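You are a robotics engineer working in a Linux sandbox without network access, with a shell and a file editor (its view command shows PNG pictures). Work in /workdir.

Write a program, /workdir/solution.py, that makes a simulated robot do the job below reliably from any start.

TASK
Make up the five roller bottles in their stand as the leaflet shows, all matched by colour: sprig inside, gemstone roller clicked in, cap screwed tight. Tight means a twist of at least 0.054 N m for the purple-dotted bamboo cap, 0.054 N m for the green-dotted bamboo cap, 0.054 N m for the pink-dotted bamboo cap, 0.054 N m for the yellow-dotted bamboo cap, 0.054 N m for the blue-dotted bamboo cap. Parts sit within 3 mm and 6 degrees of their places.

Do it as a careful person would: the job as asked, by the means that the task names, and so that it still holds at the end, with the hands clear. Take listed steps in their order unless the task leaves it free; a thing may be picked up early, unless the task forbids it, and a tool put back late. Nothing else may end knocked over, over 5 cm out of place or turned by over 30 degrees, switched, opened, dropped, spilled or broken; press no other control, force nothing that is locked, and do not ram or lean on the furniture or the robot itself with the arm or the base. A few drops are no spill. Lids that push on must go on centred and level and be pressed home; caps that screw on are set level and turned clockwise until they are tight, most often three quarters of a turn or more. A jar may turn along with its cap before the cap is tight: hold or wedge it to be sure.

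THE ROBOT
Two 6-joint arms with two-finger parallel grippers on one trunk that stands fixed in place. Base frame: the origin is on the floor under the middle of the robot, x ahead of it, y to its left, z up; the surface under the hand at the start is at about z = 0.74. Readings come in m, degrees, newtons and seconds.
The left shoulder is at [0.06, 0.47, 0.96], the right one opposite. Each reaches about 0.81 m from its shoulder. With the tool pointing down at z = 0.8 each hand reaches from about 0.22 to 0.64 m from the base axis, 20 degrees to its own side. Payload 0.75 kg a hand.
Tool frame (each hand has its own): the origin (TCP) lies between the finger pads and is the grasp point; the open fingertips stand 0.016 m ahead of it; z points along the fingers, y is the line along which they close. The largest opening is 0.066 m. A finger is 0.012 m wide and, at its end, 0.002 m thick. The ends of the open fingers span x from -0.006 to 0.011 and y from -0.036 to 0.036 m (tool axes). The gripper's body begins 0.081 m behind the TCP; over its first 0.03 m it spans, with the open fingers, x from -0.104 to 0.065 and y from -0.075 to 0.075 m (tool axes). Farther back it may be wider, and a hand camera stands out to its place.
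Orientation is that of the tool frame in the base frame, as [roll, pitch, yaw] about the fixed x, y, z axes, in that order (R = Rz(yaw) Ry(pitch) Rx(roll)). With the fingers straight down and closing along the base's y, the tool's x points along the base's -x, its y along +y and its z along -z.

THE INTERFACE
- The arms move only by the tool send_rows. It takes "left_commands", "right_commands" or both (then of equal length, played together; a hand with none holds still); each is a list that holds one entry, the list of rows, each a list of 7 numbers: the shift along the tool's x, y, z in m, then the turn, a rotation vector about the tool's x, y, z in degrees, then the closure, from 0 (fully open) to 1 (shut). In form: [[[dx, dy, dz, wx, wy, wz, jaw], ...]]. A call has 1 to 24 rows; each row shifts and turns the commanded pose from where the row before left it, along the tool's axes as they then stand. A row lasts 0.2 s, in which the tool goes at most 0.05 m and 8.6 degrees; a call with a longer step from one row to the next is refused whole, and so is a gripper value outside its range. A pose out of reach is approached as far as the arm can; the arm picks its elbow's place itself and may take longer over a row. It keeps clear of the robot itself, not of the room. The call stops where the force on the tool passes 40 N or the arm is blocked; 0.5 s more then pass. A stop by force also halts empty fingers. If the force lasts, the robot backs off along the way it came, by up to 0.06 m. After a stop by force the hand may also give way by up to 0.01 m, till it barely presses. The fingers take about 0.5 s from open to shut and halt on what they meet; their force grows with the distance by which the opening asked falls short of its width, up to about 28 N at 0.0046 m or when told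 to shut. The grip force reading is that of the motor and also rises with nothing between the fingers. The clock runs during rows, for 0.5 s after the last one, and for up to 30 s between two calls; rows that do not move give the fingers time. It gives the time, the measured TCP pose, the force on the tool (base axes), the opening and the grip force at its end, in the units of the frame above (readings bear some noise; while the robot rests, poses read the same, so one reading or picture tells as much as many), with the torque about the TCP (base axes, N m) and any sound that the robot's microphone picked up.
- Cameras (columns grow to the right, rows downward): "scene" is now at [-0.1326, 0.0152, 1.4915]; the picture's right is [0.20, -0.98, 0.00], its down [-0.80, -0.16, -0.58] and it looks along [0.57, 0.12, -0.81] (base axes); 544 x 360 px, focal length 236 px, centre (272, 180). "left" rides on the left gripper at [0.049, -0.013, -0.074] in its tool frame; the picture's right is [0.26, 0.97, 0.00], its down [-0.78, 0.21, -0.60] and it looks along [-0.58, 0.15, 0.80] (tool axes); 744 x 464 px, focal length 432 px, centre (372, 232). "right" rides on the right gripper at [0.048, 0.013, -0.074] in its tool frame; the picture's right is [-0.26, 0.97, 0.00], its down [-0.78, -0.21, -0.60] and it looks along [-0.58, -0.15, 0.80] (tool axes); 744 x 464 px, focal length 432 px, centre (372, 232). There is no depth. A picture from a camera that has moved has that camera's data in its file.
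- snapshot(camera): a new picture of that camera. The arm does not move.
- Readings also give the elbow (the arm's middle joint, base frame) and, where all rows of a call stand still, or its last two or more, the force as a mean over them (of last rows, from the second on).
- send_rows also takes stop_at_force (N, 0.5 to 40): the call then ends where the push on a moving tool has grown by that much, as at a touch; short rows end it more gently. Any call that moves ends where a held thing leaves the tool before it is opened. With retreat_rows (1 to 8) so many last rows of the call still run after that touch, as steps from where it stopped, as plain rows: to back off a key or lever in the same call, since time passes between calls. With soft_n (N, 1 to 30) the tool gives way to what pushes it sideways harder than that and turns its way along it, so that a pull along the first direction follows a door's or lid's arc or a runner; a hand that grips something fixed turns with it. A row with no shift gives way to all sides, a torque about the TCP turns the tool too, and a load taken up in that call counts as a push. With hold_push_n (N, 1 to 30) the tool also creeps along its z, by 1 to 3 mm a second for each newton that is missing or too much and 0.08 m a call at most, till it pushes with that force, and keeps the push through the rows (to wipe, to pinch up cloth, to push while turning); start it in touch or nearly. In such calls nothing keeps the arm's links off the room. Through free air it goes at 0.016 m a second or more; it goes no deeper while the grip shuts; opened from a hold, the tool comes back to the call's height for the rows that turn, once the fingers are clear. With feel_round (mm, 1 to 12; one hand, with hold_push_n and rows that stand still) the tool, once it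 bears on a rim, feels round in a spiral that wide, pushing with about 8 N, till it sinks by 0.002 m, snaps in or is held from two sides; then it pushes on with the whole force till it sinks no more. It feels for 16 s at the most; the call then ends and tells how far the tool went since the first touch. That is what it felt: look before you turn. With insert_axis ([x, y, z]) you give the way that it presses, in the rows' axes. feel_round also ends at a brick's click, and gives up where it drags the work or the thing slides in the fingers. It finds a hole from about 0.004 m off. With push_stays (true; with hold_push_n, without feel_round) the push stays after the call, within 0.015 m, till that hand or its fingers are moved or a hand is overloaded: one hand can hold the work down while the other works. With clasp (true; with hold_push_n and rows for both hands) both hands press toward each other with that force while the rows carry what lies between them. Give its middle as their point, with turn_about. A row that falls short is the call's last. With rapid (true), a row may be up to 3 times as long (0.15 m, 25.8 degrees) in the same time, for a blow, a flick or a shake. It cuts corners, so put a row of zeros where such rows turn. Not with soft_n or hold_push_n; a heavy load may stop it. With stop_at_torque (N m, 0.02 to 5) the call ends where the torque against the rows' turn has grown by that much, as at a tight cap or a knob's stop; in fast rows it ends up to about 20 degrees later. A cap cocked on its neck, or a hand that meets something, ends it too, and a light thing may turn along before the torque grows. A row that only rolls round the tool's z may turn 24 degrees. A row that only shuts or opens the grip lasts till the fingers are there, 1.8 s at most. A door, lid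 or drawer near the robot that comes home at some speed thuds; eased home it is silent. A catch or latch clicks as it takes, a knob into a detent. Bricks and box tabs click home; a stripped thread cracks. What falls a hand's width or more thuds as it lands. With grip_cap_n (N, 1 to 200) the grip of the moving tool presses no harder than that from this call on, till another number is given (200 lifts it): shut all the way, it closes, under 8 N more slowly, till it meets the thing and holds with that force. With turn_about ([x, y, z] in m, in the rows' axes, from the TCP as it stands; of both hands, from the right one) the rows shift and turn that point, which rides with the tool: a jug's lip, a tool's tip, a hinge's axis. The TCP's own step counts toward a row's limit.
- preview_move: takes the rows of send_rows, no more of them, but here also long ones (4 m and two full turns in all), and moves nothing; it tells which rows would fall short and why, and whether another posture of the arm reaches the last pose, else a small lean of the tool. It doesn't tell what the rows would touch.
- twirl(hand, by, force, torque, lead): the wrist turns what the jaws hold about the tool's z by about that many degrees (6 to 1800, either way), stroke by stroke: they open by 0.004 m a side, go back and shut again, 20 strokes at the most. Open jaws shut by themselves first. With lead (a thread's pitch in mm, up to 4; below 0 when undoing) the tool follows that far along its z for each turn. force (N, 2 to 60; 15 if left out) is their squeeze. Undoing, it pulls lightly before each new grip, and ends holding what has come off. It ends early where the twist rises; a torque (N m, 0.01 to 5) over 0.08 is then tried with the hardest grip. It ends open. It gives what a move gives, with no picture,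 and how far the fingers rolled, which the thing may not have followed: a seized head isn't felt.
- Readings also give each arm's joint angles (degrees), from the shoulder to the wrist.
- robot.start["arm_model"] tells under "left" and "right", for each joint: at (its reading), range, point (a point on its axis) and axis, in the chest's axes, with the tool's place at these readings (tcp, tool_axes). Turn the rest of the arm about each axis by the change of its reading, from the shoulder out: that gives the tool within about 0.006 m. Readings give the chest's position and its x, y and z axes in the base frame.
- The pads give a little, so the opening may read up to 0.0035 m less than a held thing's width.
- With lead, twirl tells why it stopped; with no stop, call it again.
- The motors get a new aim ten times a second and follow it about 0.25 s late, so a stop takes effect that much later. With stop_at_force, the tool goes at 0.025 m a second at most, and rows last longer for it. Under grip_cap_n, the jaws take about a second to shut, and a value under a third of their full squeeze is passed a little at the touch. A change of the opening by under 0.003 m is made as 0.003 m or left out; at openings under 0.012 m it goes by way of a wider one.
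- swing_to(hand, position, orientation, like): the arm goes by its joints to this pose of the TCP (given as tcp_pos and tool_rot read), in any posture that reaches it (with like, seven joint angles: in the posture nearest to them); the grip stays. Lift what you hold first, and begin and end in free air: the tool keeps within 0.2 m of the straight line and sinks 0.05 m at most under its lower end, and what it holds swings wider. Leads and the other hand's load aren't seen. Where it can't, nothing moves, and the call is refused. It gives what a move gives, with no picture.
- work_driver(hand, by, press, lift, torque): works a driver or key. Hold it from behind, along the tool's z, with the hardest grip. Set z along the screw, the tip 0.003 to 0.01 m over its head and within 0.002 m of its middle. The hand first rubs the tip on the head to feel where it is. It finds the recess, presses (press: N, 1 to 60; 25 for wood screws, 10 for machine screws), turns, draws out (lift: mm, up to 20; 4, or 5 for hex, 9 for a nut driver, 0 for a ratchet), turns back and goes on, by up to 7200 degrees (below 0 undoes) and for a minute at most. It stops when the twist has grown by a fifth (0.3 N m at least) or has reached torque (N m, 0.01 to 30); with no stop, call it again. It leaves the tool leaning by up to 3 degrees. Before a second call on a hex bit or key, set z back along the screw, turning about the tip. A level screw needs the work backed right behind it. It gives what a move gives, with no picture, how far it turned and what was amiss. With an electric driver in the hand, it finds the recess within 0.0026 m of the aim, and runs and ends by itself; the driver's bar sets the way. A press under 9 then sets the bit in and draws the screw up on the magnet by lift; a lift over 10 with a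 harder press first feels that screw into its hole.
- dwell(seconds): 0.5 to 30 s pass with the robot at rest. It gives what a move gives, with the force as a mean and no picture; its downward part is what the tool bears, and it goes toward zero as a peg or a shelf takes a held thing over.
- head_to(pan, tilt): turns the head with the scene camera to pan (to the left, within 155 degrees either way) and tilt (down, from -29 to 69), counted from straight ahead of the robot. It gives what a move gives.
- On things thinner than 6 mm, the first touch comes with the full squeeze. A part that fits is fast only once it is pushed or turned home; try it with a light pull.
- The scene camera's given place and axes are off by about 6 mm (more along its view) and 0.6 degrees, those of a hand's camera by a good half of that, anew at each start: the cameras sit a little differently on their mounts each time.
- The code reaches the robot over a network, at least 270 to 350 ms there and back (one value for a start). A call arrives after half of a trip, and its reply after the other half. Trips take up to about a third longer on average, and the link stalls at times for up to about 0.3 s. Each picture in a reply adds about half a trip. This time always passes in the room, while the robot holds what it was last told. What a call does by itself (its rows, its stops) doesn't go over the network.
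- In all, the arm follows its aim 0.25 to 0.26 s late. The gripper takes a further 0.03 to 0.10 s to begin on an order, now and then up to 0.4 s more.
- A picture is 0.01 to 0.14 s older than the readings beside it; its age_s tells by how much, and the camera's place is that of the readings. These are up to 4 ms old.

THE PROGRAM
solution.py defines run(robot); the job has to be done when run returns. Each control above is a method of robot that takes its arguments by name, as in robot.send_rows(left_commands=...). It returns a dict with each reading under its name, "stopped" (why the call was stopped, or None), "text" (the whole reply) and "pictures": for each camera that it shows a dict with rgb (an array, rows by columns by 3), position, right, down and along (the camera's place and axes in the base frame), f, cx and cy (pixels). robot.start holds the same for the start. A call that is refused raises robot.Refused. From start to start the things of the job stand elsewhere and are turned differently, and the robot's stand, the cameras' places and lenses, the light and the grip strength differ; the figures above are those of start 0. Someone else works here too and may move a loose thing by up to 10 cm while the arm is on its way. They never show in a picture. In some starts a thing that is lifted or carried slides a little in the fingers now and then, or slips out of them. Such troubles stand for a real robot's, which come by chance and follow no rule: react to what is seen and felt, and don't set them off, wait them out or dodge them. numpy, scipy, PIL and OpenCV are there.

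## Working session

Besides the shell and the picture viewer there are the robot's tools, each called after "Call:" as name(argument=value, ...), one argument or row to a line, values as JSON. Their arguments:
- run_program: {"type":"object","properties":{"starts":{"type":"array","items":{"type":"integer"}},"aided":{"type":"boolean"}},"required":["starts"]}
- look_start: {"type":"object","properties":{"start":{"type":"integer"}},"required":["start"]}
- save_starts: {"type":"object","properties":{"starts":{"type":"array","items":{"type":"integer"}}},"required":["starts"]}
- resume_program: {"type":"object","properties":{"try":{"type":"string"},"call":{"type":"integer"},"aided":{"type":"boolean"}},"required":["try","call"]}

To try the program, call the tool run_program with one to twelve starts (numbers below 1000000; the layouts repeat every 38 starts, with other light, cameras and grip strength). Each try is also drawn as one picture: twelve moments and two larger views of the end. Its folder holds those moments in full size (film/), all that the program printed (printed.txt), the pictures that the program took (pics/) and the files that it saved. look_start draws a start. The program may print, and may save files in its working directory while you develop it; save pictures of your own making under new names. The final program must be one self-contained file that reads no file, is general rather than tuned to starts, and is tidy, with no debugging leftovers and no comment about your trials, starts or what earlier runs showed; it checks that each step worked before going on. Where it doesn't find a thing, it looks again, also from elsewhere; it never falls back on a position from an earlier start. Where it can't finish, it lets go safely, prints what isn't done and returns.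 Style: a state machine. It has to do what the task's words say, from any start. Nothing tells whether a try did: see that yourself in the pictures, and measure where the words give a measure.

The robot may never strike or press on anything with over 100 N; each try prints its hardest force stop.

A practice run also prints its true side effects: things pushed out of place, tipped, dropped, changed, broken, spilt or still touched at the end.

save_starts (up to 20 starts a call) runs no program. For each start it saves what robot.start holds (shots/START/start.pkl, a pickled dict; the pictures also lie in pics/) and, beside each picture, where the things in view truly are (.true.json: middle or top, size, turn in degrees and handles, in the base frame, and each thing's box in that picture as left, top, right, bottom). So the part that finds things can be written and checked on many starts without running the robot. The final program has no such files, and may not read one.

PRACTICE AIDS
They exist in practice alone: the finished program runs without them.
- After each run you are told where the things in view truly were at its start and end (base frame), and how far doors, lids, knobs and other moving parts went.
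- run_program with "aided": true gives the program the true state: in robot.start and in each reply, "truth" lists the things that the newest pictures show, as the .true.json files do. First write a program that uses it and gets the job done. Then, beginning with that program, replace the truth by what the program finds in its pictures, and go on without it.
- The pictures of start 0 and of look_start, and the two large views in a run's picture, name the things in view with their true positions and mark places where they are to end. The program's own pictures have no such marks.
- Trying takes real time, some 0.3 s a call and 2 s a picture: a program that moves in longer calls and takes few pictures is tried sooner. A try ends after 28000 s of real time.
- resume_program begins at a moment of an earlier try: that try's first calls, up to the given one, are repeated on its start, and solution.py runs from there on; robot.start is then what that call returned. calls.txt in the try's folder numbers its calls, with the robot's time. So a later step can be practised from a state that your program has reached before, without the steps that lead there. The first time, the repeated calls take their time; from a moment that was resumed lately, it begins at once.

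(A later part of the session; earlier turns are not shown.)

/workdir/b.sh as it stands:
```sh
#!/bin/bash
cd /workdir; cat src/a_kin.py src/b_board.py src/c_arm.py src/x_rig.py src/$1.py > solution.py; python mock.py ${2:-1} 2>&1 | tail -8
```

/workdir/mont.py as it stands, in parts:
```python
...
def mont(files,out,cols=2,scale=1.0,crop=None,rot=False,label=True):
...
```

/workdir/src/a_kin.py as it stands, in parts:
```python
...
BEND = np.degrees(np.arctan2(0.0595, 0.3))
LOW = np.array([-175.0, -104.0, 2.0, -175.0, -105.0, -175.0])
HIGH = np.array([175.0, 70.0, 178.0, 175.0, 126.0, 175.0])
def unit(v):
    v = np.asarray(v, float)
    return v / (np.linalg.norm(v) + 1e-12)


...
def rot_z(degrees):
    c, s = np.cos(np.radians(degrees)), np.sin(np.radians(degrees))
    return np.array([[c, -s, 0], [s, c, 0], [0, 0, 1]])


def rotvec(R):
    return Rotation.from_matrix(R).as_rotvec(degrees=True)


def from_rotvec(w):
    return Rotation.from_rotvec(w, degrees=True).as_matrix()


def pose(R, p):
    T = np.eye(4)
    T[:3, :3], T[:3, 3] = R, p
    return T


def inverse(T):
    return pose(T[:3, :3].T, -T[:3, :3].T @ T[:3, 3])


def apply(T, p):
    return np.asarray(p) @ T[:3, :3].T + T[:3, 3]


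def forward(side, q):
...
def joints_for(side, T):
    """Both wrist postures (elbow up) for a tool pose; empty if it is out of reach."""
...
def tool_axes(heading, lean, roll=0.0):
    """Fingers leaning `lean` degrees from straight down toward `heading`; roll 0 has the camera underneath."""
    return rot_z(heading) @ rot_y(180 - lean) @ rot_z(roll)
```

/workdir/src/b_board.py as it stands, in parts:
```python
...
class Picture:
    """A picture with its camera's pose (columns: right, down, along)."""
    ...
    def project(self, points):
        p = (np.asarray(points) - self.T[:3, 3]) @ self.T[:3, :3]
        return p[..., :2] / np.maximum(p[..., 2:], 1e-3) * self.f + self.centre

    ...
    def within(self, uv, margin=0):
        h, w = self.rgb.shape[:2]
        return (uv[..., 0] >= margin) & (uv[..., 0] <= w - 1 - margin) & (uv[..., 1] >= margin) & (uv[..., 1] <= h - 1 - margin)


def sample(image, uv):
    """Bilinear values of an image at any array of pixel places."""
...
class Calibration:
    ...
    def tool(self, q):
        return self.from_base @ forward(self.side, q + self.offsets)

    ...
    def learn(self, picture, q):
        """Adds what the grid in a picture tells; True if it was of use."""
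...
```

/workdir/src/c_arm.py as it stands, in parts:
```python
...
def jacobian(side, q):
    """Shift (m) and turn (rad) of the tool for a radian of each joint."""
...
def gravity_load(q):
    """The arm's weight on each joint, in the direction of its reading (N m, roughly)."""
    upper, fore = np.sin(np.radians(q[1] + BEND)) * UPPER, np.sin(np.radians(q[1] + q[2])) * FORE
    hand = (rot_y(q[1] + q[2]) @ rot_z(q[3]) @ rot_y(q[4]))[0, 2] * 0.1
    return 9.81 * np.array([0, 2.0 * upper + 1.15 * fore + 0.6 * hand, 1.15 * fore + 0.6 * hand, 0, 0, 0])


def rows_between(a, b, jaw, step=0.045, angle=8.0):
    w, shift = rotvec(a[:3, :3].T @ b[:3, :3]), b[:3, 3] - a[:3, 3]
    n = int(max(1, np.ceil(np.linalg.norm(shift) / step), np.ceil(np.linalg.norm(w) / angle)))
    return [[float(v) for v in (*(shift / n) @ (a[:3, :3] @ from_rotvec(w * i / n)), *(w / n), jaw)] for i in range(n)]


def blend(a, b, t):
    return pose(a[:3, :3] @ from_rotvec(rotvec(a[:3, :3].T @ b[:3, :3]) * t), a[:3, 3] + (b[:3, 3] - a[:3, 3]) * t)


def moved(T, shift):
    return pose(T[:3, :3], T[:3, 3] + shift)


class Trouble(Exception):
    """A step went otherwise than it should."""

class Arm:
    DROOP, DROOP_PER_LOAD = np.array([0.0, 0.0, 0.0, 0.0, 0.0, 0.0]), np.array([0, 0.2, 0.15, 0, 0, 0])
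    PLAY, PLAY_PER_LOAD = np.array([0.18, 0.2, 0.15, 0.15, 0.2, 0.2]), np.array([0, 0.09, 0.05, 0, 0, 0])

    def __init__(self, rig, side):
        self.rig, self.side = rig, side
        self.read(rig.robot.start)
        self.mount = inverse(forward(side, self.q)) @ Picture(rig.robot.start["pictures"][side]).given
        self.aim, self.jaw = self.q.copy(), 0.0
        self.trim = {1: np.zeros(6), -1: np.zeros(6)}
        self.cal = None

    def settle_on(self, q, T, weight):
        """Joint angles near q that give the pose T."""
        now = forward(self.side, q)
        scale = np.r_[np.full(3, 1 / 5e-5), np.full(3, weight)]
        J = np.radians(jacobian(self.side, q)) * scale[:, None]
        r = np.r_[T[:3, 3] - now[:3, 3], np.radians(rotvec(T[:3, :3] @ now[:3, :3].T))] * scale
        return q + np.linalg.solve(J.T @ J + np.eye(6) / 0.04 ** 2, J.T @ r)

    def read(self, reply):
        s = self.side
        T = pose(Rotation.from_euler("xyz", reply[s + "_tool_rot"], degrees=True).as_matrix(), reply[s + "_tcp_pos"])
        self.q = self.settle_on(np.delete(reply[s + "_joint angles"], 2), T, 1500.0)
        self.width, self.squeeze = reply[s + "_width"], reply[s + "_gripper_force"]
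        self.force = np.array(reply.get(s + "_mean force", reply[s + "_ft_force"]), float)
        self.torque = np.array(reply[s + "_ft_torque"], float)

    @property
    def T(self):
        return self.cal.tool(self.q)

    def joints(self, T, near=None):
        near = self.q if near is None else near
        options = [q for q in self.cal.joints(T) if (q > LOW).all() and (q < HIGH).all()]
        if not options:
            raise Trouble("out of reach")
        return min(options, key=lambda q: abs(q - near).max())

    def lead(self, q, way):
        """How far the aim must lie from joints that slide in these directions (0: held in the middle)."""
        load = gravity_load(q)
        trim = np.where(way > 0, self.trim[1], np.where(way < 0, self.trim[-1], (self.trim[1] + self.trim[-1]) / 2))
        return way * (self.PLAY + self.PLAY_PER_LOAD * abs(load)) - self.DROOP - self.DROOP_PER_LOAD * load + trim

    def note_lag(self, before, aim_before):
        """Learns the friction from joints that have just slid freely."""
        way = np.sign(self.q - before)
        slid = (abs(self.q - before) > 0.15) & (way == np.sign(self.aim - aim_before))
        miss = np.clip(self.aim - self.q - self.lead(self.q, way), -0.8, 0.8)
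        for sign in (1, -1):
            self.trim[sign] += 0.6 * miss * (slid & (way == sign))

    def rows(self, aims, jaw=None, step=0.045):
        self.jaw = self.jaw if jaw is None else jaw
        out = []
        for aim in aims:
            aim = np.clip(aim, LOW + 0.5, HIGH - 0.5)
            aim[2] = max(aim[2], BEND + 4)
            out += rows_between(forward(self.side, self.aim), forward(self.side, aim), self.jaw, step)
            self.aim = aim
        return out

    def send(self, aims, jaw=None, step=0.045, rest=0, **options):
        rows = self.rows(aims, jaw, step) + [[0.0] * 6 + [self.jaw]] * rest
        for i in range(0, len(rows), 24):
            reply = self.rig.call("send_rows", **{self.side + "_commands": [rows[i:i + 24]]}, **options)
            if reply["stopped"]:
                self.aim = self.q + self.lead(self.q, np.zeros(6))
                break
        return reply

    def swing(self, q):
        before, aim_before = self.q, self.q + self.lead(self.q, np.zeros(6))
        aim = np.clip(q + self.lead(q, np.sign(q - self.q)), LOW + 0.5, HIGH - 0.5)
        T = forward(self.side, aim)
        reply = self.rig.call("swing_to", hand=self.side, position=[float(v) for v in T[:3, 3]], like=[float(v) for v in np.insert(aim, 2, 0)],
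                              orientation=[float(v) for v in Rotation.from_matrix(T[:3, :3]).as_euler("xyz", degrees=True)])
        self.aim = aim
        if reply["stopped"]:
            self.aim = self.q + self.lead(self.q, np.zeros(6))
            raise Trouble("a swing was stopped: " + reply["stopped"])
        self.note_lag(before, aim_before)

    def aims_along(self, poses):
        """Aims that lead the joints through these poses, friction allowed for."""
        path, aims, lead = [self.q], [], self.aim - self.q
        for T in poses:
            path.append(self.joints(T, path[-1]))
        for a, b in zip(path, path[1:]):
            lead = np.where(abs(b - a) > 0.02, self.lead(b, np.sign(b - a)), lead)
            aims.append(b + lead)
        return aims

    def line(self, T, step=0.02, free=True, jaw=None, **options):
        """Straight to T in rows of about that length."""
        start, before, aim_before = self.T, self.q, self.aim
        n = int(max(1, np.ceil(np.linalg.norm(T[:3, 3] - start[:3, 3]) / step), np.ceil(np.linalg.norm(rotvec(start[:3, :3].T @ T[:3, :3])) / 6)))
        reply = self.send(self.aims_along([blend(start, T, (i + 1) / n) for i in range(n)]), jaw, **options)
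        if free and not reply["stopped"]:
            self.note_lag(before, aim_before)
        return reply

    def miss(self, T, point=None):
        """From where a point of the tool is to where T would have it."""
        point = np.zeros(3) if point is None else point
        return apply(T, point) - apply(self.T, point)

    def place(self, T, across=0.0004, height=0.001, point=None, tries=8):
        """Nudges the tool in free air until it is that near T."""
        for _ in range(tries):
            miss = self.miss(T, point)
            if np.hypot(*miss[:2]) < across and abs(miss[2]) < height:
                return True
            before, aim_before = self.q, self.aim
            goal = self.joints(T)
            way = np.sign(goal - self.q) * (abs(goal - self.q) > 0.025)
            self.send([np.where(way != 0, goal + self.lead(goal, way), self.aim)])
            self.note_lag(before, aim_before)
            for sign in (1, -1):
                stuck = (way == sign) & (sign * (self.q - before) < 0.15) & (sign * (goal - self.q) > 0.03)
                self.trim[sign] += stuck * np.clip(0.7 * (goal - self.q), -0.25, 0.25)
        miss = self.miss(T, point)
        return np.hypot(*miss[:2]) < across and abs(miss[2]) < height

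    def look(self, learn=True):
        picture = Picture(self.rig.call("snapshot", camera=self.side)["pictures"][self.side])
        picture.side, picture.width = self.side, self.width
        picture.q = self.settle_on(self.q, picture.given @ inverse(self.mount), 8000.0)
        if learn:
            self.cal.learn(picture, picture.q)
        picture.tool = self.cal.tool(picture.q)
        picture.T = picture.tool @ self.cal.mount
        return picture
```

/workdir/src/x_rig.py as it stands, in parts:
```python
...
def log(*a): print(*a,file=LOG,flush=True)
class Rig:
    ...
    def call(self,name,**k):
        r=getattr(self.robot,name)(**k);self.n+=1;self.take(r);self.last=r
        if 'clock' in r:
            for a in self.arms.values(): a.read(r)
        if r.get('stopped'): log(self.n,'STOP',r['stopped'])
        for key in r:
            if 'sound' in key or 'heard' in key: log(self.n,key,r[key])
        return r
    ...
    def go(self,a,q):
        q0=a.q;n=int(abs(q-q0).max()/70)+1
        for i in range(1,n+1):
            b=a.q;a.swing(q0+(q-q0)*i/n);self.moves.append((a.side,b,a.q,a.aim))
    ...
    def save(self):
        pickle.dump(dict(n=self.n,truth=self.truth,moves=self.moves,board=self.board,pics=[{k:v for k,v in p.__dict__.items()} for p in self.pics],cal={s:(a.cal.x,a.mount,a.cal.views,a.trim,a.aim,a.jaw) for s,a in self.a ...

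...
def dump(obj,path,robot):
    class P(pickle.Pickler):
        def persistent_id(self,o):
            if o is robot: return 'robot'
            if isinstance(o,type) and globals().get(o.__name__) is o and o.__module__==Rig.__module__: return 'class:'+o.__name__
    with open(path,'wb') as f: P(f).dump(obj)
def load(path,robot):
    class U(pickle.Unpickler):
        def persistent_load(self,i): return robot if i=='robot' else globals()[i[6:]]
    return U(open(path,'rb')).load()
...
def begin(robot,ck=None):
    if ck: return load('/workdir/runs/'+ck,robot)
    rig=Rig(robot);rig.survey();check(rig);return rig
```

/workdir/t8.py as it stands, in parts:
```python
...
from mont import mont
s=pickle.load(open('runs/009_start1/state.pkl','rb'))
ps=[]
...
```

```bash
cd /workdir; ls runs/010_start1/*.pkl; cat > src/x6.py <<'E'
def run(robot):
    rig=begin(robot,'010_start1/ck_58.pkl');L,R=rig.arms['left'],rig.arms['right'];D=[]
    def rec(tag):
        r=rig.last;D.append(dict(tag=tag,q=R.q.copy(),aim=R.aim.copy(),F=R.force.copy(),M=R.torque.copy(),t=r['clock']))
    def step(tag,shift,w=(0,0,0),n=1,**k):
        A=forward('right',R.aim);B=pose(from_rotvec(w)@A[:3,:3],A[:3,3]+np.array(shift)/1000)
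        R.aim=min(joints_for('right',B),key=lambda q:abs(q-R.aim).max())
        row=[*(A[:3,:3].T@np.array(shift)/1000/n),*(A[:3,:3].T@np.array(w,float)/n),0]
        rig.call('send_rows',right_commands=[[[float(v) for v in row]]*n+[[0.]*7]*2],**k);rec(tag)
    try:
        q0=np.array([45,38,62,5,50,0.]);rig.go(R,q0);rec('swing')
        for k in range(6): step('tiny',[0,0,-0.01])
        for k in range(8): step('z1',[0,0,-1])
        for k in range(4): step('z4',[0,0,-4])
        for k in range(4): step('z4slow',[0,0,-4],n=8)
        for k in range(4): step('z4stop',[0,0,-4],stop_at_force=20)
        for k in range(8): step('x.5',[0.5,0.5,0])
        for k in range(8): step('x-.5',[-0.5,-0.5,0])
        for k in range(8): step('y.5',[0.5,-0.5,0])
        for k in range(8): step('y-.5',[-0.5,0.5,0])
        for k in range(5): step('r.01',[0,0,0],[0.01,0,0])
        for k in range(8): step('r.1',[0,0,0],[0.1,0,0])
        for k in range(4): step('r1',[0,0,0],[1,0,0])
    finally: pickle.dump(D,open('D.pkl','wb'))
E
grep checkpoint runs/010_start1/log.txt
```

```text
runs/010_start1/D.pkl
runs/010_start1/ck_58.pkl
checkpoint 58
```

```bash
cd /workdir; cat src/a_kin.py src/b_board.py src/c_arm.py src/x_rig.py src/x6.py > solution.py; python mock.py 1 | tail -3
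```

```text
calls 76
```

Call:
resume_program(
  try="runs/010_start1",
  call=58,
)

```text
start 1: the program ran to its end; ended at 184 s after 76 calls; force stops 0; side effects: none; picture: runs/011_start1/film.png
truly, at the start (base frame, m): lavender roller bottle middle [0.362, 0.292, 0.793], turned -107.0 degrees; lavender sprig middle [0.3, 0.229, 0.78], turned -90.0 degrees; rosemary roller bottle middle [0.484, 0.263, 0.793], turned -27.0 degrees; heather roller bottle middle [0.512, 0.149, 0.793], turned 118.0 degrees; heather sprig middle [0.3, 0.193, 0.78], turned -90.0 degrees; goldenrod roller bottle middle [0.354, 0.139, 0.793], turned -102.0 degrees; goldenrod sprig middle [0.3, 0.265, 0.78], turned -90.0 degrees; cornflower roller bottle middle [0.484, 0.219, 0.793], turned 97.0 degrees; amethyst roller ball middle [0.554, -0.202, 0.747], turned -60.0 degrees; purple-dotted bamboo cap middle [0.509, -0.189, 0.76], turned 44.0 degrees; jade roller ball middle [0.423, -0.32, 0.756], turned -34.0 degrees; green-dotted bamboo cap middle [0.443, -0.28, 0.761], turned -109.0 degrees; pink-dotted bamboo cap middle [0.339, -0.28, 0.761], turned -48.0 degrees; citrine roller ball middle [0.291, -0.389, 0.747], turned -141.0 degrees; yellow-dotted bamboo cap middle [0.434, -0.223, 0.761], turned 74.0 degrees; lapis roller ball middle [0.473, -0.33, 0.756], turned -50.0 degrees
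truly, at the end (base frame, m): lavender roller bottle middle [0.362, 0.292, 0.793], turned -107.0 degrees; lavender sprig middle [0.3, 0.229, 0.78], turned -90.0 degrees; rosemary roller bottle middle [0.484, 0.263, 0.793], turned -27.0 degrees; heather roller bottle middle [0.512, 0.149, 0.793], turned 118.0 degrees; heather sprig middle [0.3, 0.193, 0.78], turned -90.0 degrees; goldenrod roller bottle middle [0.354, 0.139, 0.793], turned -102.0 degrees; goldenrod sprig middle [0.3, 0.265, 0.78], turned -90.0 degrees; cornflower roller bottle middle [0.484, 0.219, 0.793], turned 97.0 degrees; purple-dotted bamboo cap middle [0.509, -0.189, 0.76], turned 44.0 degrees; green-dotted bamboo cap middle [0.443, -0.28, 0.761], turned -109.0 degrees; pink-dotted bamboo cap middle [0.339, -0.28, 0.761], turned -48.0 degrees; yellow-dotted bamboo cap middle [0.434, -0.223, 0.761], turned 74.0 degrees; blue-dotted bamboo cap middle [0.384, -0.163, 0.761], turned -171.0 degrees; roller bottle stand middle [0.415, -0.015, 0.763], turned -90.0 degrees; blue work board middle [0.375, -0.015, 0.753], turned -90.0 degrees; roller bottle leaflet middle [0.681, 0.046, 0.873], turned -88.0 degrees
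```

```bash
cd /workdir; cat > t11.py <<'E'
import pickle,numpy as np,sys
exec(open('src/a_kin.py').read());exec(open('src/b_board.py').read());exec(open('src/c_arm.py').read())
np.set_printoptions(precision=2,suppress=True,linewidth=200,formatter={'float':lambda x:f'{x:5.2f}'})
D=pickle.load(open(sys.argv[1],'rb'))
q0=D[0]['aim'];B=rot_z(45);T0=forward('right',q0);pq=D[0]['q']
for d in D:
    tau=-jacobian('right',d['q']).T@np.r_[d['F'],d['M']]
    print(f"{d['tag']:6s}",'p',(forward('right',d['q'])-T0)[:3,3]@B*1000,'dq',d['q']-pq,'gap',d['aim']-d['q'],'t5 %.2f'%tau[4]);pq=d['q']
E
python t11.py runs/011_start1/D.pkl | sed 's/\[ */[/g; s/  */ /g; s/0\././g'
```

```text
swing p [-4.96 -.37 -1.91] dq [.00 .00 .00 .00 .00 .00] gap [.00 -.30 -1.01 .14 -.34 .11] t5 -.76
tiny p [-4.05 -.44 -1.72] dq [-.01 .14 -.24 -.00 -.01 -.00] gap [.01 -.43 -.76 .15 -.34 .11] t5 -.77
tiny p [-3.81 -.37 -1.60] dq [.01 .03 -.06 -.00 -.01 -.00] gap [.00 -.46 -.70 .15 -.33 .11] t5 -.75
tiny p [-3.69 -.38 -1.60] dq [.00 .02 -.02 .00 -.01 .00] gap [.00 -.48 -.68 .15 -.32 .11] t5 -.73
tiny p [-3.57 -.38 -1.60] dq [.00 .02 -.02 .00 -.01 .00] gap [.00 -.49 -.66 .15 -.31 .11] t5 -.54
tiny p [-3.40 -.38 -1.61] dq [-.00 .04 -.08 -.00 .04 .00] gap [.00 -.53 -.58 .15 -.35 .11] t5 -.55
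tiny p [-3.09 -.31 -1.61] dq [.01 .04 -.06 .00 -.03 .00] gap [-.00 -.58 -.52 .15 -.31 .11] t5 -.50
z1 p [-2.52 -.31 -1.51] dq [-.00 .02 .01 .03 -.21 .02] gap [.00 -.56 -.40 .13 -.27 .07] t5 -.20
z1 p [-2.38 -.30 -1.61] dq [-.01 .01 .02 .05 -.07 -.02] gap [.01 -.53 -.29 .08 -.36 .07] t5 -.13
z1 p [-2.38 -.23 -1.79] dq [.01 -.02 .09 -.01 -.11 -.01] gap [.00 -.47 -.26 .10 -.42 .06] t5 -.07
z1 p [-2.00 -.37 -11.70] dq [-.01 .13 -.05 .00 -.08 -.00] gap [.02 -.56 -.09 .11 -.49 .04] t5 -.17
z1 p [-1.56 -.23 -12.40] dq [.02 .08 .02 .00 -.19 -.00] gap [-.00 -.60 .02 .13 -.47 .03] t5 -.12
z1 p [-1.63 -.44 -13.50] dq [-.02 .10 .01 .00 .00 -.01] gap [.02 -.66 .14 .14 -.64 .01] t5 -.24
z1 p [-1.22 -.31 -14.10] dq [.02 .01 .16 .00 -.35 .04] gap [.00 -.62 .09 .15 -.45 -.04] t5 .19
z1 p [-1.69 -.38 -16.02] dq [-.00 .02 .31 .00 -.25 -.01] gap [.00 -.60 -.09 .16 -.36 -.05] t5 .17
z4 p [-1.14 -.52 -17.10] dq [-.01 .05 .19 .03 -.43 .01] gap [.02 -.48 .19 .18 -.56 -.14] t5 .02
z4 p [-.87 -.38 -21.80] dq [.02 .28 .42 .02 -.70 -.02] gap [-.00 -.58 .23 .21 -.49 -.20] t5 .06
z4 p [-1.43 -.23 -24.81] dq [-.01 .01 .57 .14 -.58 -.22] gap [.00 -.41 .10 .12 -.53 -.06] t5 .06
z4 p [-1.92 -.17 -29.20] dq [.02 .13 .62 -.00 -.71 -.06] gap [-.02 -.34 -.09 .18 -.44 -.08] t5 .12
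z4slow p [-2.42 -.09 -33.71] dq [-.01 .10 .72 .16 -.86 -.23] gap [-.01 -.23 -.39 .08 -.20 .07] t5 .06
z4slow p [-2.43 -.24 -37.11] dq [-.00 .18 .35 .01 -.53 .02] gap [-.00 -.20 -.34 .13 -.27 -.04] t5 .12
z4slow p [-3.13 -.37 -41.50] dq [.00 .12 .63 .00 -.71 -.03] gap [-.00 -.09 -.59 .18 -.17 -.10] t5 .08
z4slow p [-4.06 -.17 -46.70] dq [.02 .21 .58 .04 -.61 -.07] gap [-.03 -.07 -.80 .20 -.16 -.11] t5 -.11
z4stop p [-3.25 -.24 -49.41] dq [.00 .25 .14 .00 -.57 .02] gap [-.03 -.08 -.59 .26 -.18 -.22] t5 .07
z4stop p [-3.33 -.03 -52.21] dq [.02 .20 .17 .01 -.30 -.00] gap [-.06 -.03 -.42 .32 -.47 -.31] t5 .14
z4stop p [-2.41 .03 -56.30] dq [-.00 .44 .03 .08 -.52 -.10] gap [-.06 -.22 -.12 .30 -.53 -.30] t5 .05
z4stop p [-3.07 -.03 -6.40] dq [-.01 .10 .65 .12 -.80 -.13] gap [-.04 -.06 -.46 .25 -.30 -.26] t5 .10
x.5 p [-3.25 .04 -6.90] dq [.01 .01 .08 .00 -.06 .00] gap [-.05 .09 -.82 .23 -.11 -.24] t5 .11
x.5 p [-3.45 .25 -61.51] dq [.02 .05 .01 .01 .03 .01] gap [-.07 .20 -1.11 .21 -.01 -.23] t5 -.07
x.5 p [-3.82 .04 -63.82] dq [-.02 .18 .05 -.01 -.03 -.09] gap [-.05 .17 -1.45 .20 .15 -.12] t5 -.56
x.5 p [-3.63 .39 -64.61] dq [.03 .14 -.13 -.02 .07 .08] gap [-.09 .19 -1.60 .21 .21 -.17] t5 -.61
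x.5 p [-2.51 .25 -65.90] dq [-.03 .35 -.39 .08 .07 -.09] gap [-.05 -.01 -1.50 .11 .26 -.06] t5 -.60
x.5 p [-1.99 .33 -66.21] dq [.01 .13 -.18 -.01 .04 .01] gap [-.06 .02 -1.61 .11 .36 -.05] t5 -.70
x.5 p [-1.02 .33 -66.10] dq [-.00 .20 -.39 -.00 .18 .01] gap [-.06 -.02 -1.52 .10 .31 -.04] t5 -.68
x.5 p [-.81 .40 -66.01] dq [.01 .02 -.05 .00 .00 .00] gap [-.07 .11 -1.76 .08 .44 -.02] t5 -.67
x-.5 p [-.66 .40 -66.01] dq [-.00 .03 -.06 -.00 .02 .00] gap [-.07 -.08 -1.41 .10 .28 -.04] t5 -.53
x-.5 p [-.62 .47 -66.10] dq [.00 .03 -.05 .02 .04 -.10] gap [-.07 -.27 -1.07 .09 .11 .04] t5 -.25
x-.5 p [-.68 .40 -66.29] dq [-.01 .01 .01 -.00 -.00 -.00] gap [-.06 -.43 -.79 .11 -.02 .02] t5 .14
x-.5 p [-.74 .47 -66.49] dq [.01 .01 .01 .00 -.00 .00] gap [-.07 -.60 -.52 .12 -.15 .00] t5 .09
x-.5 p [-1.79 .55 -68.20] dq [.01 -.02 .33 -.02 -.15 .06] gap [-.08 -.73 -.56 .15 -.13 -.08] t5 .30
x-.5 p [-2.61 .62 -7.00] dq [.01 .03 .25 .01 -.12 .00] gap [-.09 -.92 -.52 .16 -.14 -.10] t5 .41
x-.5 p [-3.49 .55 -71.10] dq [-.00 -.04 .25 .00 -.07 -.00] gap [-.08 -1.03 -.48 .17 -.20 -.12] t5 .37
x-.5 p [-4.13 .48 -72.30] dq [-.00 .00 .20 .00 -.10 -.00] gap [-.08 -1.19 -.40 .18 -.22 -.13] t5 .44
y.5 p [-4.19 .55 -72.40] dq [.01 .00 .01 .00 .00 .00] gap [-.16 -1.19 -.41 .24 -.22 -.24] t5 .42
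y.5 p [-5.41 .48 -74.01] dq [-.01 -.05 .35 .03 -.12 -.07] gap [-.23 -1.15 -.76 .27 -.09 -.29] t5 .52
y.5 p [-5.38 .62 -73.90] dq [-.01 -.01 .02 .10 -.02 -.19] gap [-.30 -1.13 -.78 .23 -.06 -.21] t5 .38
y.5 p [-5.38 .62 -73.80] dq [-.00 -.01 -.00 -.00 .01 .00] gap [-.37 -1.12 -.78 .29 -.06 -.32] t5 .27
y.5 p [-5.46 .54 -73.59] dq [-.02 -.03 .03 .06 .01 -.03] gap [-.43 -1.09 -.80 .29 -.05 -.40] t5 -.04
y.5 p [-5.33 -.31 -73.30] dq [-.10 -.01 -.02 .11 .01 -.18] gap [-.41 -1.07 -.78 .24 -.05 -.33] t5 .34
y.5 p [-5.45 -1.58 -73.30] dq [-.14 -.02 .03 .10 .02 -.20] gap [-.35 -1.05 -.82 .21 -.06 -.24] t5 .21
y.5 p [-5.51 -2.36 -73.31] dq [-.09 -.01 .02 .08 .01 -.12] gap [-.34 -1.04 -.83 .19 -.06 -.24] t5 .21
y-.5 p [-5.47 -2.43 -73.22] dq [-.00 -.03 .05 .00 -.09 -.00] gap [-.25 -1.02 -.89 .13 .02 -.12] t5 .37
y-.5 p [-5.72 -2.44 -73.51] dq [-.00 -.01 .05 .01 .00 .04] gap [-.18 -1.01 -.94 .06 .00 -.05] t5 .35
y-.5 p [-5.72 -2.43 -73.42] dq [.00 -.01 -.00 -.01 .01 -.04] gap [-.10 -1.00 -.93 .01 -.01 .10] t5 .26
y-.5 p [-5.74 -2.43 -73.32] dq [.00 -.03 .04 -.01 -.04 .19] gap [-.03 -.98 -.97 -.05 .01 .02] t5 .20
y-.5 p [-5.82 -2.36 -73.30] dq [.02 -.02 .02 -.05 -.01 .03] gap [.03 -.96 -.99 -.05 .01 .11] t5 .28
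y-.5 p [-5.88 -2.00 -73.21] dq [.04 -.02 .01 -.03 .00 .12] gap [.07 -.95 -1.00 -.09 .00 .10] t5 -.03
y-.5 p [-5.88 -.45 -73.01] dq [.16 -.02 -.01 -.10 .01 .16] gap [-.01 -.93 -1.00 -.05 -.01 .04] t5 .24
y-.5 p [-5.88 -.45 -73.01] dq [.00 .00 .00 .00 .00 .00] gap [.06 -.93 -1.00 -.11 -.02 .15] t5 .29
r.01 p [-5.94 -.09 -72.81] dq [.05 -.03 .01 -.09 .01 .11] gap [.01 -.91 -.99 -.01 -.05 .04] t5 -.05
r.01 p [-5.81 .05 -72.71] dq [.01 .01 -.03 .00 -.01 .01] gap [-.00 -.92 -.96 -.00 -.05 .03] t5 -.03
r.01 p [-5.81 .05 -72.52] dq [-.00 -.02 -.00 -.00 .01 .00] gap [-.01 -.90 -.95 .01 -.08 .02] t5 .00
r.01 p [-5.70 .12 -72.61] dq [.01 .03 -.03 -.00 -.01 -.00] gap [-.02 -.93 -.91 .02 -.08 .01] t5 .24
r.01 p [-5.90 .12 -73.11] dq [.00 -.00 .11 .01 -.10 .00] gap [-.02 -.93 -1.01 .03 .01 .00] t5 .47
r.1 p [-6.04 .12 -73.10] dq [.00 -.02 .04 -.00 -.00 -.00] gap [-.04 -.94 -.96 .16 -.11 -.08] t5 .42
r.1 p [-6.10 .19 -73.01] dq [.01 -.02 .01 .00 .01 .00] gap [-.07 -.96 -.87 .28 -.25 -.17] t5 -.06
r.1 p [-5.02 .96 -72.00] dq [.02 -.03 -.01 .31 -.33 -.09] gap [-.11 -.96 -.77 .10 -.04 -.17] t5 .37
r.1 p [-5.21 1.04 -72.10] dq [-.01 -.01 .04 .06 .01 -.03] gap [-.13 -.98 -.72 .17 -.18 -.23] t5 .43
r.1 p [-5.39 1.04 -72.21] dq [-.00 -.01 .04 .00 .00 .00] gap [-.15 -1.00 -.66 .30 -.31 -.32] t5 .54
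r.1 p [-5.39 1.04 -72.21] dq [.00 .00 .00 .00 .00 .00] gap [-.17 -1.04 -.57 .43 -.43 -.41] t5 .19
r.1 p [-4.31 .96 -71.51] dq [.00 -.02 .03 -.00 -.39 .02] gap [-.20 -1.06 -.50 .56 -.16 -.52] t5 .26
r.1 p [-4.22 1.68 -71.99] dq [-.01 .03 .06 .37 -.14 -.20] gap [-.21 -1.12 -.48 .32 -.15 -.41] t5 .45
r1 p [-5.27 3.29 -75.50] dq [-.07 -.04 .90 1.23 -1.01 -1.01] gap [-.37 -1.42 -.45 .42 -.36 -.35] t5 .49
r1 p [-4.88 3.10 -77.80] dq [-.28 -.04 .84 1.60 -1.37 -1.12] gap [-.32 -1.70 -.39 .23 -.19 -.26] t5 .63
r1 p [-5.66 3.15 -8.91] dq [-.23 -.01 .81 1.46 -.97 -1.26] gap [-.31 -1.98 -.33 .27 -.40 -.12] t5 .64
r1 p [-5.71 2.80 -81.21] dq [-.29 -.23 .80 1.67 -1.05 -1.18] gap [-.25 -2.03 -.27 .18 -.50 -.15] t5 .60
```

```bash
cd /workdir; cat > dev.py <<'E'
import pickle,cv2,numpy as np,glob,json,sys
for _f in ('a_kin','b_board'): exec(open(f'/workdir/src/{_f}.py').read())
from mont import mont
np.set_printoptions(precision=2,suppress=True,linewidth=200)
def pics_of(path):
    s=pickle.load(open(path,'rb'));ps=[]
    for d in s['pics']:
        p=Picture.__new__(Picture);p.__dict__.update(d);ps.append(p)
    return s,ps
def ortho(p,c,half=0.03,px=0.0002):
    a,b=np.meshgrid(np.arange(half,-half,-px),np.arange(half,-half,-px),indexing='ij')
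    im=sample(p.rgb,p.project(np.stack([c[0]+a,c[1]+b,0*a+c[2]],-1)))[:,:,::-1].copy()
    n=im.shape[0]//2;cv2.drawMarker(im,(n,n),(0,0,255),cv2.MARKER_CROSS,8,1);return im
E
cat > t12.py <<'E'
from dev import *
s,ps=pics_of('runs/009_start1/state.pkl');ims=[]
for n,t in s['truth'].items():
    if 'ball' in n or 'bamboo' in n:
        c=np.array(t['centre'])-[0.375,-0.015,0.749]
        best=sorted([p for p in ps[:20] if p.within(p.project(c),30) and (p.project(c)[1]<150 or abs(p.project(c)[0]-372)<110)],key=lambda p:-unit(p.T[:3,3]-c)[2])
        print(n,c*1000,t['yaw'],t['tilt'],t['size'],len(best))
        if best:
            im=ortho(best[0],c);cv2.putText(im,n[:14]+' %d'%t['yaw'],(2,14),0,0.5,(0,255,255));ims.append(im)
mont(ims,'v/m.png',5)
E
python t12.py
```

```text
amethyst roller ball [ 179. -187.   -2.] -60.0 94 [0.015, 0.015, 0.022] 2
purple-dotted bamboo cap [ 135. -174.   11.] 40.0 91 [0.023, 0.023, 0.03] 3
jade roller ball [  48. -305.    7.] -34.0 94 [0.015, 0.015, 0.022] 4
green-dotted bamboo cap [  68. -264.   12.] -109.0 90 [0.023, 0.023, 0.03] 4
pink-dotted bamboo cap [ -36. -264.   12.] -48.0 90 [0.023, 0.023, 0.03] 7
citrine roller ball [ -84. -374.   -2.] -141.0 94 [0.015, 0.015, 0.022] 2
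yellow-dotted bamboo cap [  59. -208.   12.] 74.0 90 [0.023, 0.023, 0.03] 5
lapis roller ball [  98. -315.    7.] -50.0 94 [0.015, 0.015, 0.022] 5
blue-dotted bamboo cap [   9. -148.   12.] -171.0 90 [0.023, 0.023, 0.03] 7
rose quartz roller ball [-106. -100.    7.] -120.0 94 [0.015, 0.015, 0.022] 6
```

View /workdir/v/m.png

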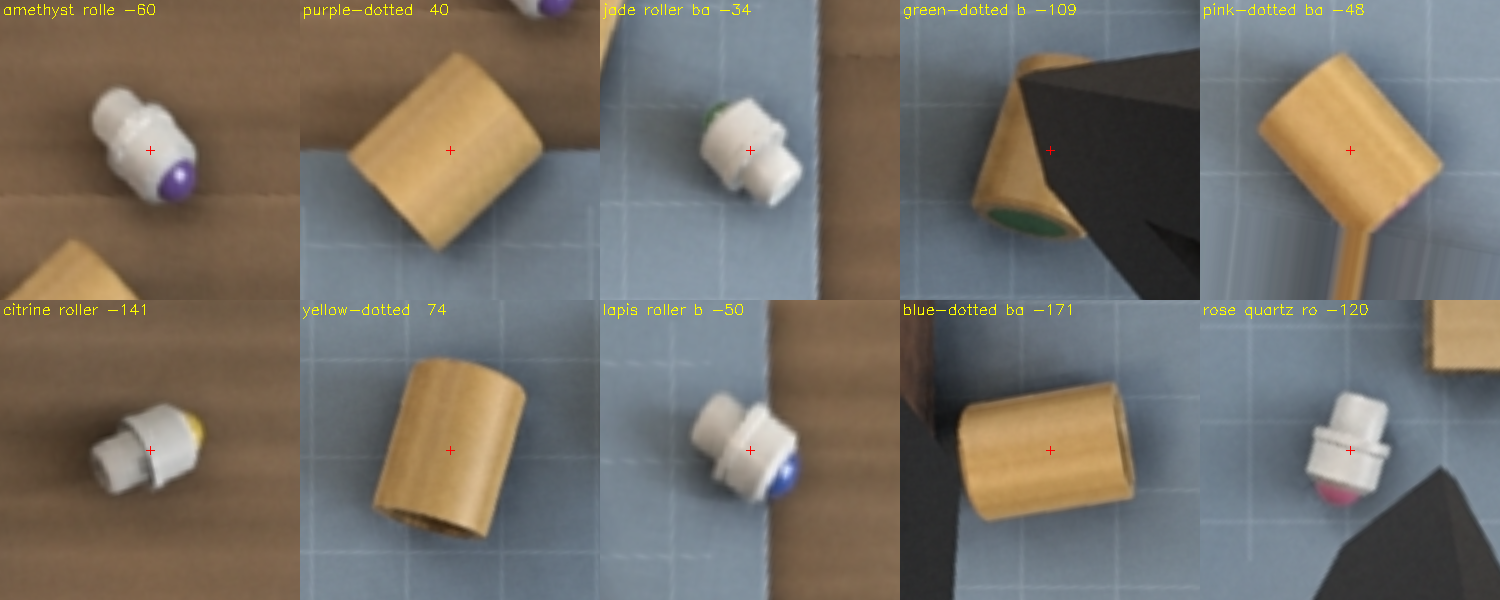

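```bash
cd /workdir; cat > t13.py <<'E'
from dev import *
exec(open('src/c_arm.py').read())
s=pickle.load(open('runs/009_start1/state.pkl','rb'));M=s['moves']
for side in('left','right'):
  m=[x for x in M if x[0]==side]
  b=np.array([x[1] for x in m]);a=np.array([x[2] for x in m]);aim=np.array([x[3] for x in m]);g=aim-a;L=np.array([gravity_load(q) for q in a])
  for j in range(6):
    o=''
    for sg in(1,-1):
        k=sg*(a-b)[:,j]>2
        o+=f' {sg:+d}: n{k.sum()} med {np.median(g[k,j]):.2f} sd {np.std(g[k,j]):.2f}'
        if j in(1,2):
            c=np.polyfit(L[k,j],g[k,j],1);o+=f' fit {c} res {np.std(g[k,j]-np.polyval(c,L[k,j])):.2f} L {L[k,j].min():.1f}..{L[k,j].max():.1f}'
    print(side,j+1,o)
print(gravity_load(np.array([45,38,62,5,50,0.])),gravity_load(np.array([40,10,95,20,70,30.])))
E
python t13.py
```

```text
left 1  +1: n10 med 0.17 sd 0.18 -1: n8 med -0.15 sd 0.09
left 2  +1: n13 med -0.22 sd 0.08 fit [-0.07  0.18] res 0.07 L 4.6..7.4 -1: n15 med -1.19 sd 0.26 fit [-0.22 -0.34] res 0.10 L 2.1..6.3
left 3  +1: n13 med 0.01 sd 0.11 fit [-0.08  0.26] res 0.10 L 2.8..3.5 -1: n14 med -0.90 sd 0.10 fit [-0.1  -0.58] res 0.10 L 2.9..3.6
left 4  +1: n7 med 0.36 sd 0.16 -1: n9 med -0.32 sd 0.12
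left 5  +1: n12 med 0.22 sd 0.13 -1: n15 med -0.33 sd 0.18
left 6  +1: n10 med 0.23 sd 0.13 -1: n10 med -0.12 sd 0.21
right 1  +1: n10 med 0.09 sd 0.16 -1: n7 med -0.23 sd 0.11
right 2  +1: n10 med -0.17 sd 0.11 fit [-0.08  0.26] res 0.09 L 4.0..6.8 -1: n9 med -1.33 sd 0.28 fit [-0.29 -0.18] res 0.05 L 2.1..5.7
right 3  +1: n8 med 0.03 sd 0.11 fit [ 0.29 -0.78] res 0.10 L 2.8..3.1 -1: n9 med -0.80 sd 0.14 fit [-0.32  0.16] res 0.13 L 2.9..3.6
right 4  +1: n10 med 0.09 sd 0.54 -1: n14 med -0.22 sd 0.77
right 5  +1: n9 med 0.22 sd 0.11 -1: n16 med -0.28 sd 0.18
right 6  +1: n13 med 0.15 sd 0.38 -1: n16 med -0.25 sd 0.59
[0.   8.17 3.63 0.   0.   0.  ] [0.   5.5  3.33 0.   0.   0.  ]
```

```bash
cd /workdir; python - <<'E'
s=open('src/c_arm.py').read()
i=s.index('class Arm:')
s=s[:i]+'''class Arm:
    """Soft joints stick until their aim leads them by a dead band; `aim` is the running estimate of that aim."""

    DROOP_PER_LOAD = np.array([0, 0.16, 0.13, 0, 0, 0])
    PLAY, PLAY_PER_LOAD = np.array([0.18, 0.22, 0.2, 0.28, 0.28, 0.22]), np.array([0, 0.085, 0.07, 0, 0, 0])

    def __init__(self, rig, side):
        self.rig, self.side = rig, side
        self.read(rig.robot.start)
        self.mount = inverse(forward(side, self.q)) @ Picture(rig.robot.start["pictures"][side]).given
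        self.aim, self.jaw, self.cal = self.q.copy(), 0.0, None

    def settle_on(self, q, T, weight):
        """Joint angles near q that give the pose T."""
        now = forward(self.side, q)
        scale = np.r_[np.full(3, 1 / 5e-5), np.full(3, weight)]
        J = np.radians(jacobian(self.side, q)) * scale[:, None]
        r = np.r_[T[:3, 3] - now[:3, 3], np.radians(rotvec(T[:3, :3] @ now[:3, :3].T))] * scale
        return q + np.linalg.solve(J.T @ J + np.eye(6) / 0.04 ** 2, J.T @ r)

    def read(self, reply):
        s = self.side
        T = pose(Rotation.from_euler("xyz", reply[s + "_tool_rot"], degrees=True).as_matrix(), reply[s + "_tcp_pos"])
        self.q = self.settle_on(np.delete(reply[s + "_joint angles"], 2), T, 1500.0)
        self.width, self.squeeze = reply[s + "_width"], reply[s + "_gripper_force"]
        self.force = np.array(reply.get(s + "_mean force", reply[s + "_ft_force"]), float)
        self.torque = np.array(reply[s + "_ft_torque"], float)

    @property
    def T(self):
        return self.cal.tool(self.q)

    def joints(self, T, near=None):
        near = self.q if near is None else near
        options = [q for q in self.cal.joints(T) if (q > LOW).all() and (q < HIGH).all()]
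        if not options:
            raise Trouble("out of reach")
        return min(options, key=lambda q: abs(q - near).max())

    def lead(self, q, way):
        """How far the aim lies from joints that slide in these directions (0: the middle of the dead band)."""
        load = gravity_load(q)
        return way * (self.PLAY + self.PLAY_PER_LOAD * abs(load)) - self.DROOP_PER_LOAD * load

    def reckon(self, before, lead):
        """After a free move: joints that slid far have the planned lead, the others lie within their band."""
        gap = np.where(abs(self.q - before) > 0.4, lead, self.aim - self.q)
        self.aim = self.q + np.clip(gap, self.lead(self.q, -1), self.lead(self.q, 1))

    def play(self, rows, rest=0, **options):
        rows = rows + [[0.0] * 6 + [self.jaw]] * rest
        for i in range(0, len(rows), 24):
            reply = self.rig.call("send_rows", **{self.side + "_commands": [rows[i:i + 24]]}, **options)
            if reply["stopped"]:
                self.aim = self.q + self.lead(self.q, 0)
                break
        return reply

    def send(self, aims, step=0.045, **options):
        rows = []
        for aim in aims:
            aim = np.clip(aim, LOW + 0.5, HIGH - 0.5)
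            aim[2] = max(aim[2], BEND + 4)
            rows += rows_between(forward(self.side, self.aim), forward(self.side, aim), self.jaw, step)
            self.aim = aim
        return self.play(rows, **options)

    def shift(self, shifts, **options):
        """Shifts the aim by these steps (base axes) without turning it; turning rows are played less exactly."""
        T, rows = forward(self.side, self.aim), []
        for shift in shifts:
            rows += rows_between(T, moved(T, shift), self.jaw)
            T = moved(T, shift)
        self.aim = min(joints_for(self.side, T) or [self.aim], key=lambda q: abs(q - self.aim).max())
        return self.play(rows, **options)

    def grip(self, jaw, rest=1, **options):
        self.jaw = float(jaw)
        return self.play([], rest=rest, **options)

    def swing(self, q):
        aim = np.clip(q + self.lead(q, np.sign(q - self.q)), LOW + 0.5, HIGH - 0.5)
        T = forward(self.side, aim)
        reply = self.rig.call("swing_to", hand=self.side, position=[float(v) for v in T[:3, 3]], like=[float(v) for v in np.insert(aim, 2, 0)],
                              orientation=[float(v) for v in Rotation.from_matrix(T[:3, :3]).as_euler("xyz", degrees=True)])
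        self.aim = aim
        if reply["stopped"]:
            self.aim = self.q + self.lead(self.q, 0)
            raise Trouble("a swing was stopped: " + reply["stopped"])

    def follow(self, poses, **options):
        """Leads the joints through these poses, friction allowed for."""
        path, aims, lead = [self.q], [], self.aim - self.q
        for T in poses:
            path.append(self.joints(T, path[-1]))
        for a, b in zip(path, path[1:]):
            lead = np.where(abs(b - a) > 0.02, self.lead(b, np.sign(b - a)), lead)
            aims.append(b + lead)
        reply = self.send(aims, **options)
        if not reply["stopped"]:
            self.reckon(path[0], lead)
        return reply

    def line(self, T, step=0.02, **options):
        start = self.T
        n = int(max(1, np.ceil(np.linalg.norm(T[:3, 3] - start[:3, 3]) / step), np.ceil(np.linalg.norm(rotvec(start[:3, :3].T @ T[:3, :3])) / 6)))
        return self.follow([blend(start, T, (i + 1) / n) for i in range(n)], **options)

    def glide(self, by, step=0.004, slack=0.0, free=True, **options):
        """Moves the tool straight by that much without turning its aim; the height may miss by `slack`."""
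        before, q, aim = self.q, self.q, self.aim
        by = self.cal.to_base[:3, :3] @ by
        start, shifts, n = forward(self.side, q)[:3, 3], [], int(np.ceil(np.linalg.norm(by) / step + 1e-6))
        for i in range(n):
            J = np.radians(jacobian(self.side, q))
            per_shift = np.linalg.solve(J.T @ J + 1e-9 * np.eye(6), J.T)[:, :3]
            low, high = np.minimum(self.lead(q, -0.9), aim - q), np.maximum(self.lead(q, 0.9), aim - q)
            want, shift = start + by * (i + 1) / n - forward(self.side, q)[:3, 3], np.zeros(3)
            for _ in range(80):
                gap = aim + per_shift @ shift - q
                slide = gap - np.clip(gap, low, high)
                miss = want - J[:3] @ slide
                miss[2] -= np.clip(miss[2], -slack, slack)
                shift += 0.5 * miss
            q, aim = q + slide, aim + per_shift @ shift
            shifts.append(shift)
        reply = self.shift(shifts, **options)
        if free and not reply["stopped"]:
            self.reckon(before, aim - q)
        return reply

    def place(self, point, goal, across=0.0004, height=0.001, tries=8):
        """Nudges the tool in free air until a point of it (tool axes) is that near the goal."""
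        for _ in range(tries):
            miss = goal - apply(self.T, point)
            if np.hypot(*miss[:2]) < across and abs(miss[2]) < height:
                return True
            self.glide(miss, slack=0.6 * height)
        return False

    def look(self, learn=True):
        picture = Picture(self.rig.call("snapshot", camera=self.side)["pictures"][self.side])
        picture.side, picture.width = self.side, self.width
        picture.q = self.settle_on(self.q, picture.given @ inverse(self.mount), 8000.0)
        if learn:
            self.cal.learn(picture, picture.q)
        picture.tool = self.cal.tool(picture.q)
        picture.T = picture.tool @ self.cal.mount
        return picture
'''
open('src/c_arm.py','w').write(s)
s=open('src/x_rig.py').read()
s=s.replace("a.cal.views,a.trim,","a.cal.views,")
open('src/x_rig.py','w').write(s)
E
cat > src/x7.py <<'E'
def run(robot):
    rig=begin(robot,'010_start1/ck_58.pkl');L,R=rig.arms['left'],rig.arms['right'];D=[]
    def rec(tag): D.append(dict(tag=tag,q=R.q.copy(),aim=R.aim.copy(),F=R.force.copy(),M=R.torque.copy(),T=R.T))
    Z=np.zeros(3);rng=np.random.default_rng(0)
    try:
        T=pose(tool_axes(45,20),[0.045,0,0.1]);rig.go(R,R.joints(moved(T,[0,0,0.05])));R.line(T);R.grip(1,3)
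        for i in range(8):
            g=T[:3,3]+rng.normal(size=3)*[.003,.003,0];R.glide(g+[0,0,0.02]-R.T[:3,3]);R.glide(g-R.T[:3,3]);o=f'{(g-R.T[:3,3])*1000}'
            for k in range(8):
                if R.place(Z,g,tries=1): break
                o+=f' {(g-R.T[:3,3])*1000}'
            p=R.T[:3,3];R.glide([0,0,-0.004],step=0.002);log(o,' down',(R.T[:3,3]-p)*1000)
        T=pose(tool_axes(50,0),[-0.04,-0.04,0.07]);R.line(moved(T,[0,0,.05]));R.line(T);R.glide([0,0,-0.045]);R.place(Z,np.array([-0.04,-0.04,0.021]));log(R.q)
        for k in range(8): R.shift([[0,0,-0.002]],rest=3);rec('down');log(R.T[:3,3]*1000,R.force)
        a0=R.aim.copy();rig.pics.append(R.look(False))
        for j,amp in ((4,2.5),(3,4),(0,1.5),(2,1.2)):
            for u in (0.5,1,0.5,0,-0.5,-1,-0.5,0):
                R.send([a0+np.eye(6)[j]*amp*u],rest=3);rec('j%d'%(j+1))
                if j==4 and abs(u)==1: rig.pics.append(R.look(False))
        R.line(T);R.grip(0,3)
    finally: pickle.dump(D,open('D.pkl','wb'));rig.save()
E
./b.sh x7
```

```text
calls 144
```

Call:
resume_program(
  try="runs/010_start1",
  call=58,
)

```text
start 1: the program ran to its end; ended at 232 s after 112 calls; force stops 1, the hardest at 42 N; side effects: none; picture: runs/012_start1/film.png
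truly, at the start (base frame, m): lavender roller bottle middle [0.362, 0.292, 0.793], turned -107.0 degrees; lavender sprig middle [0.3, 0.229, 0.78], turned -90.0 degrees; rosemary roller bottle middle [0.484, 0.263, 0.793], turned -27.0 degrees; heather roller bottle middle [0.512, 0.149, 0.793], turned 118.0 degrees; heather sprig middle [0.3, 0.193, 0.78], turned -90.0 degrees; goldenrod roller bottle middle [0.354, 0.139, 0.793], turned -102.0 degrees; goldenrod sprig middle [0.3, 0.265, 0.78], turned -90.0 degrees; cornflower roller bottle middle [0.484, 0.219, 0.793], turned 97.0 degrees; amethyst roller ball middle [0.554, -0.202, 0.747], turned -60.0 degrees; purple-dotted bamboo cap middle [0.509, -0.189, 0.76], turned 44.0 degrees; jade roller ball middle [0.423, -0.32, 0.756], turned -34.0 degrees; green-dotted bamboo cap middle [0.443, -0.28, 0.761], turned -109.0 degrees; pink-dotted bamboo cap middle [0.339, -0.28, 0.761], turned -48.0 degrees; citrine roller ball middle [0.291, -0.389, 0.747], turned -141.0 degrees; yellow-dotted bamboo cap middle [0.434, -0.223, 0.761], turned 74.0 degrees; lapis roller ball middle [0.473, -0.33, 0.756], turned -50.0 degrees
truly, at the end (base frame, m): lavender roller bottle middle [0.362, 0.292, 0.793], turned -107.0 degrees; rosemary roller bottle middle [0.484, 0.263, 0.793], turned -27.0 degrees; heather roller bottle middle [0.512, 0.149, 0.793], turned 118.0 degrees; goldenrod roller bottle middle [0.354, 0.139, 0.793], turned -102.0 degrees; cornflower roller bottle middle [0.484, 0.219, 0.793], turned 97.0 degrees; amethyst roller ball middle [0.554, -0.202, 0.747], turned -60.0 degrees; purple-dotted bamboo cap middle [0.51, -0.189, 0.76], turned 40.0 degrees; green-dotted bamboo cap middle [0.443, -0.279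, 0.761], turned -109.0 degrees; pink-dotted bamboo cap middle [0.339, -0.279, 0.761], turned -48.0 degrees; yellow-dotted bamboo cap middle [0.434, -0.223, 0.761], turned 74.0 degrees; blue-dotted bamboo cap middle [0.384, -0.163, 0.761], turned -171.0 degrees; blue work board middle [0.375, -0.015, 0.753], turned -90.0 degrees; roller bottle stand middle [0.415, -0.015, 0.763], turned -90.0 degrees; roller bottle leaflet middle [0.681, 0.046, 0.873], turned -88.0 degrees; candle cup middle [0.48, 0.445, 0.766], turned -90.0 degrees; drip dish middle [0.48, 0.52, 0.756], turned -90.0 degrees
```

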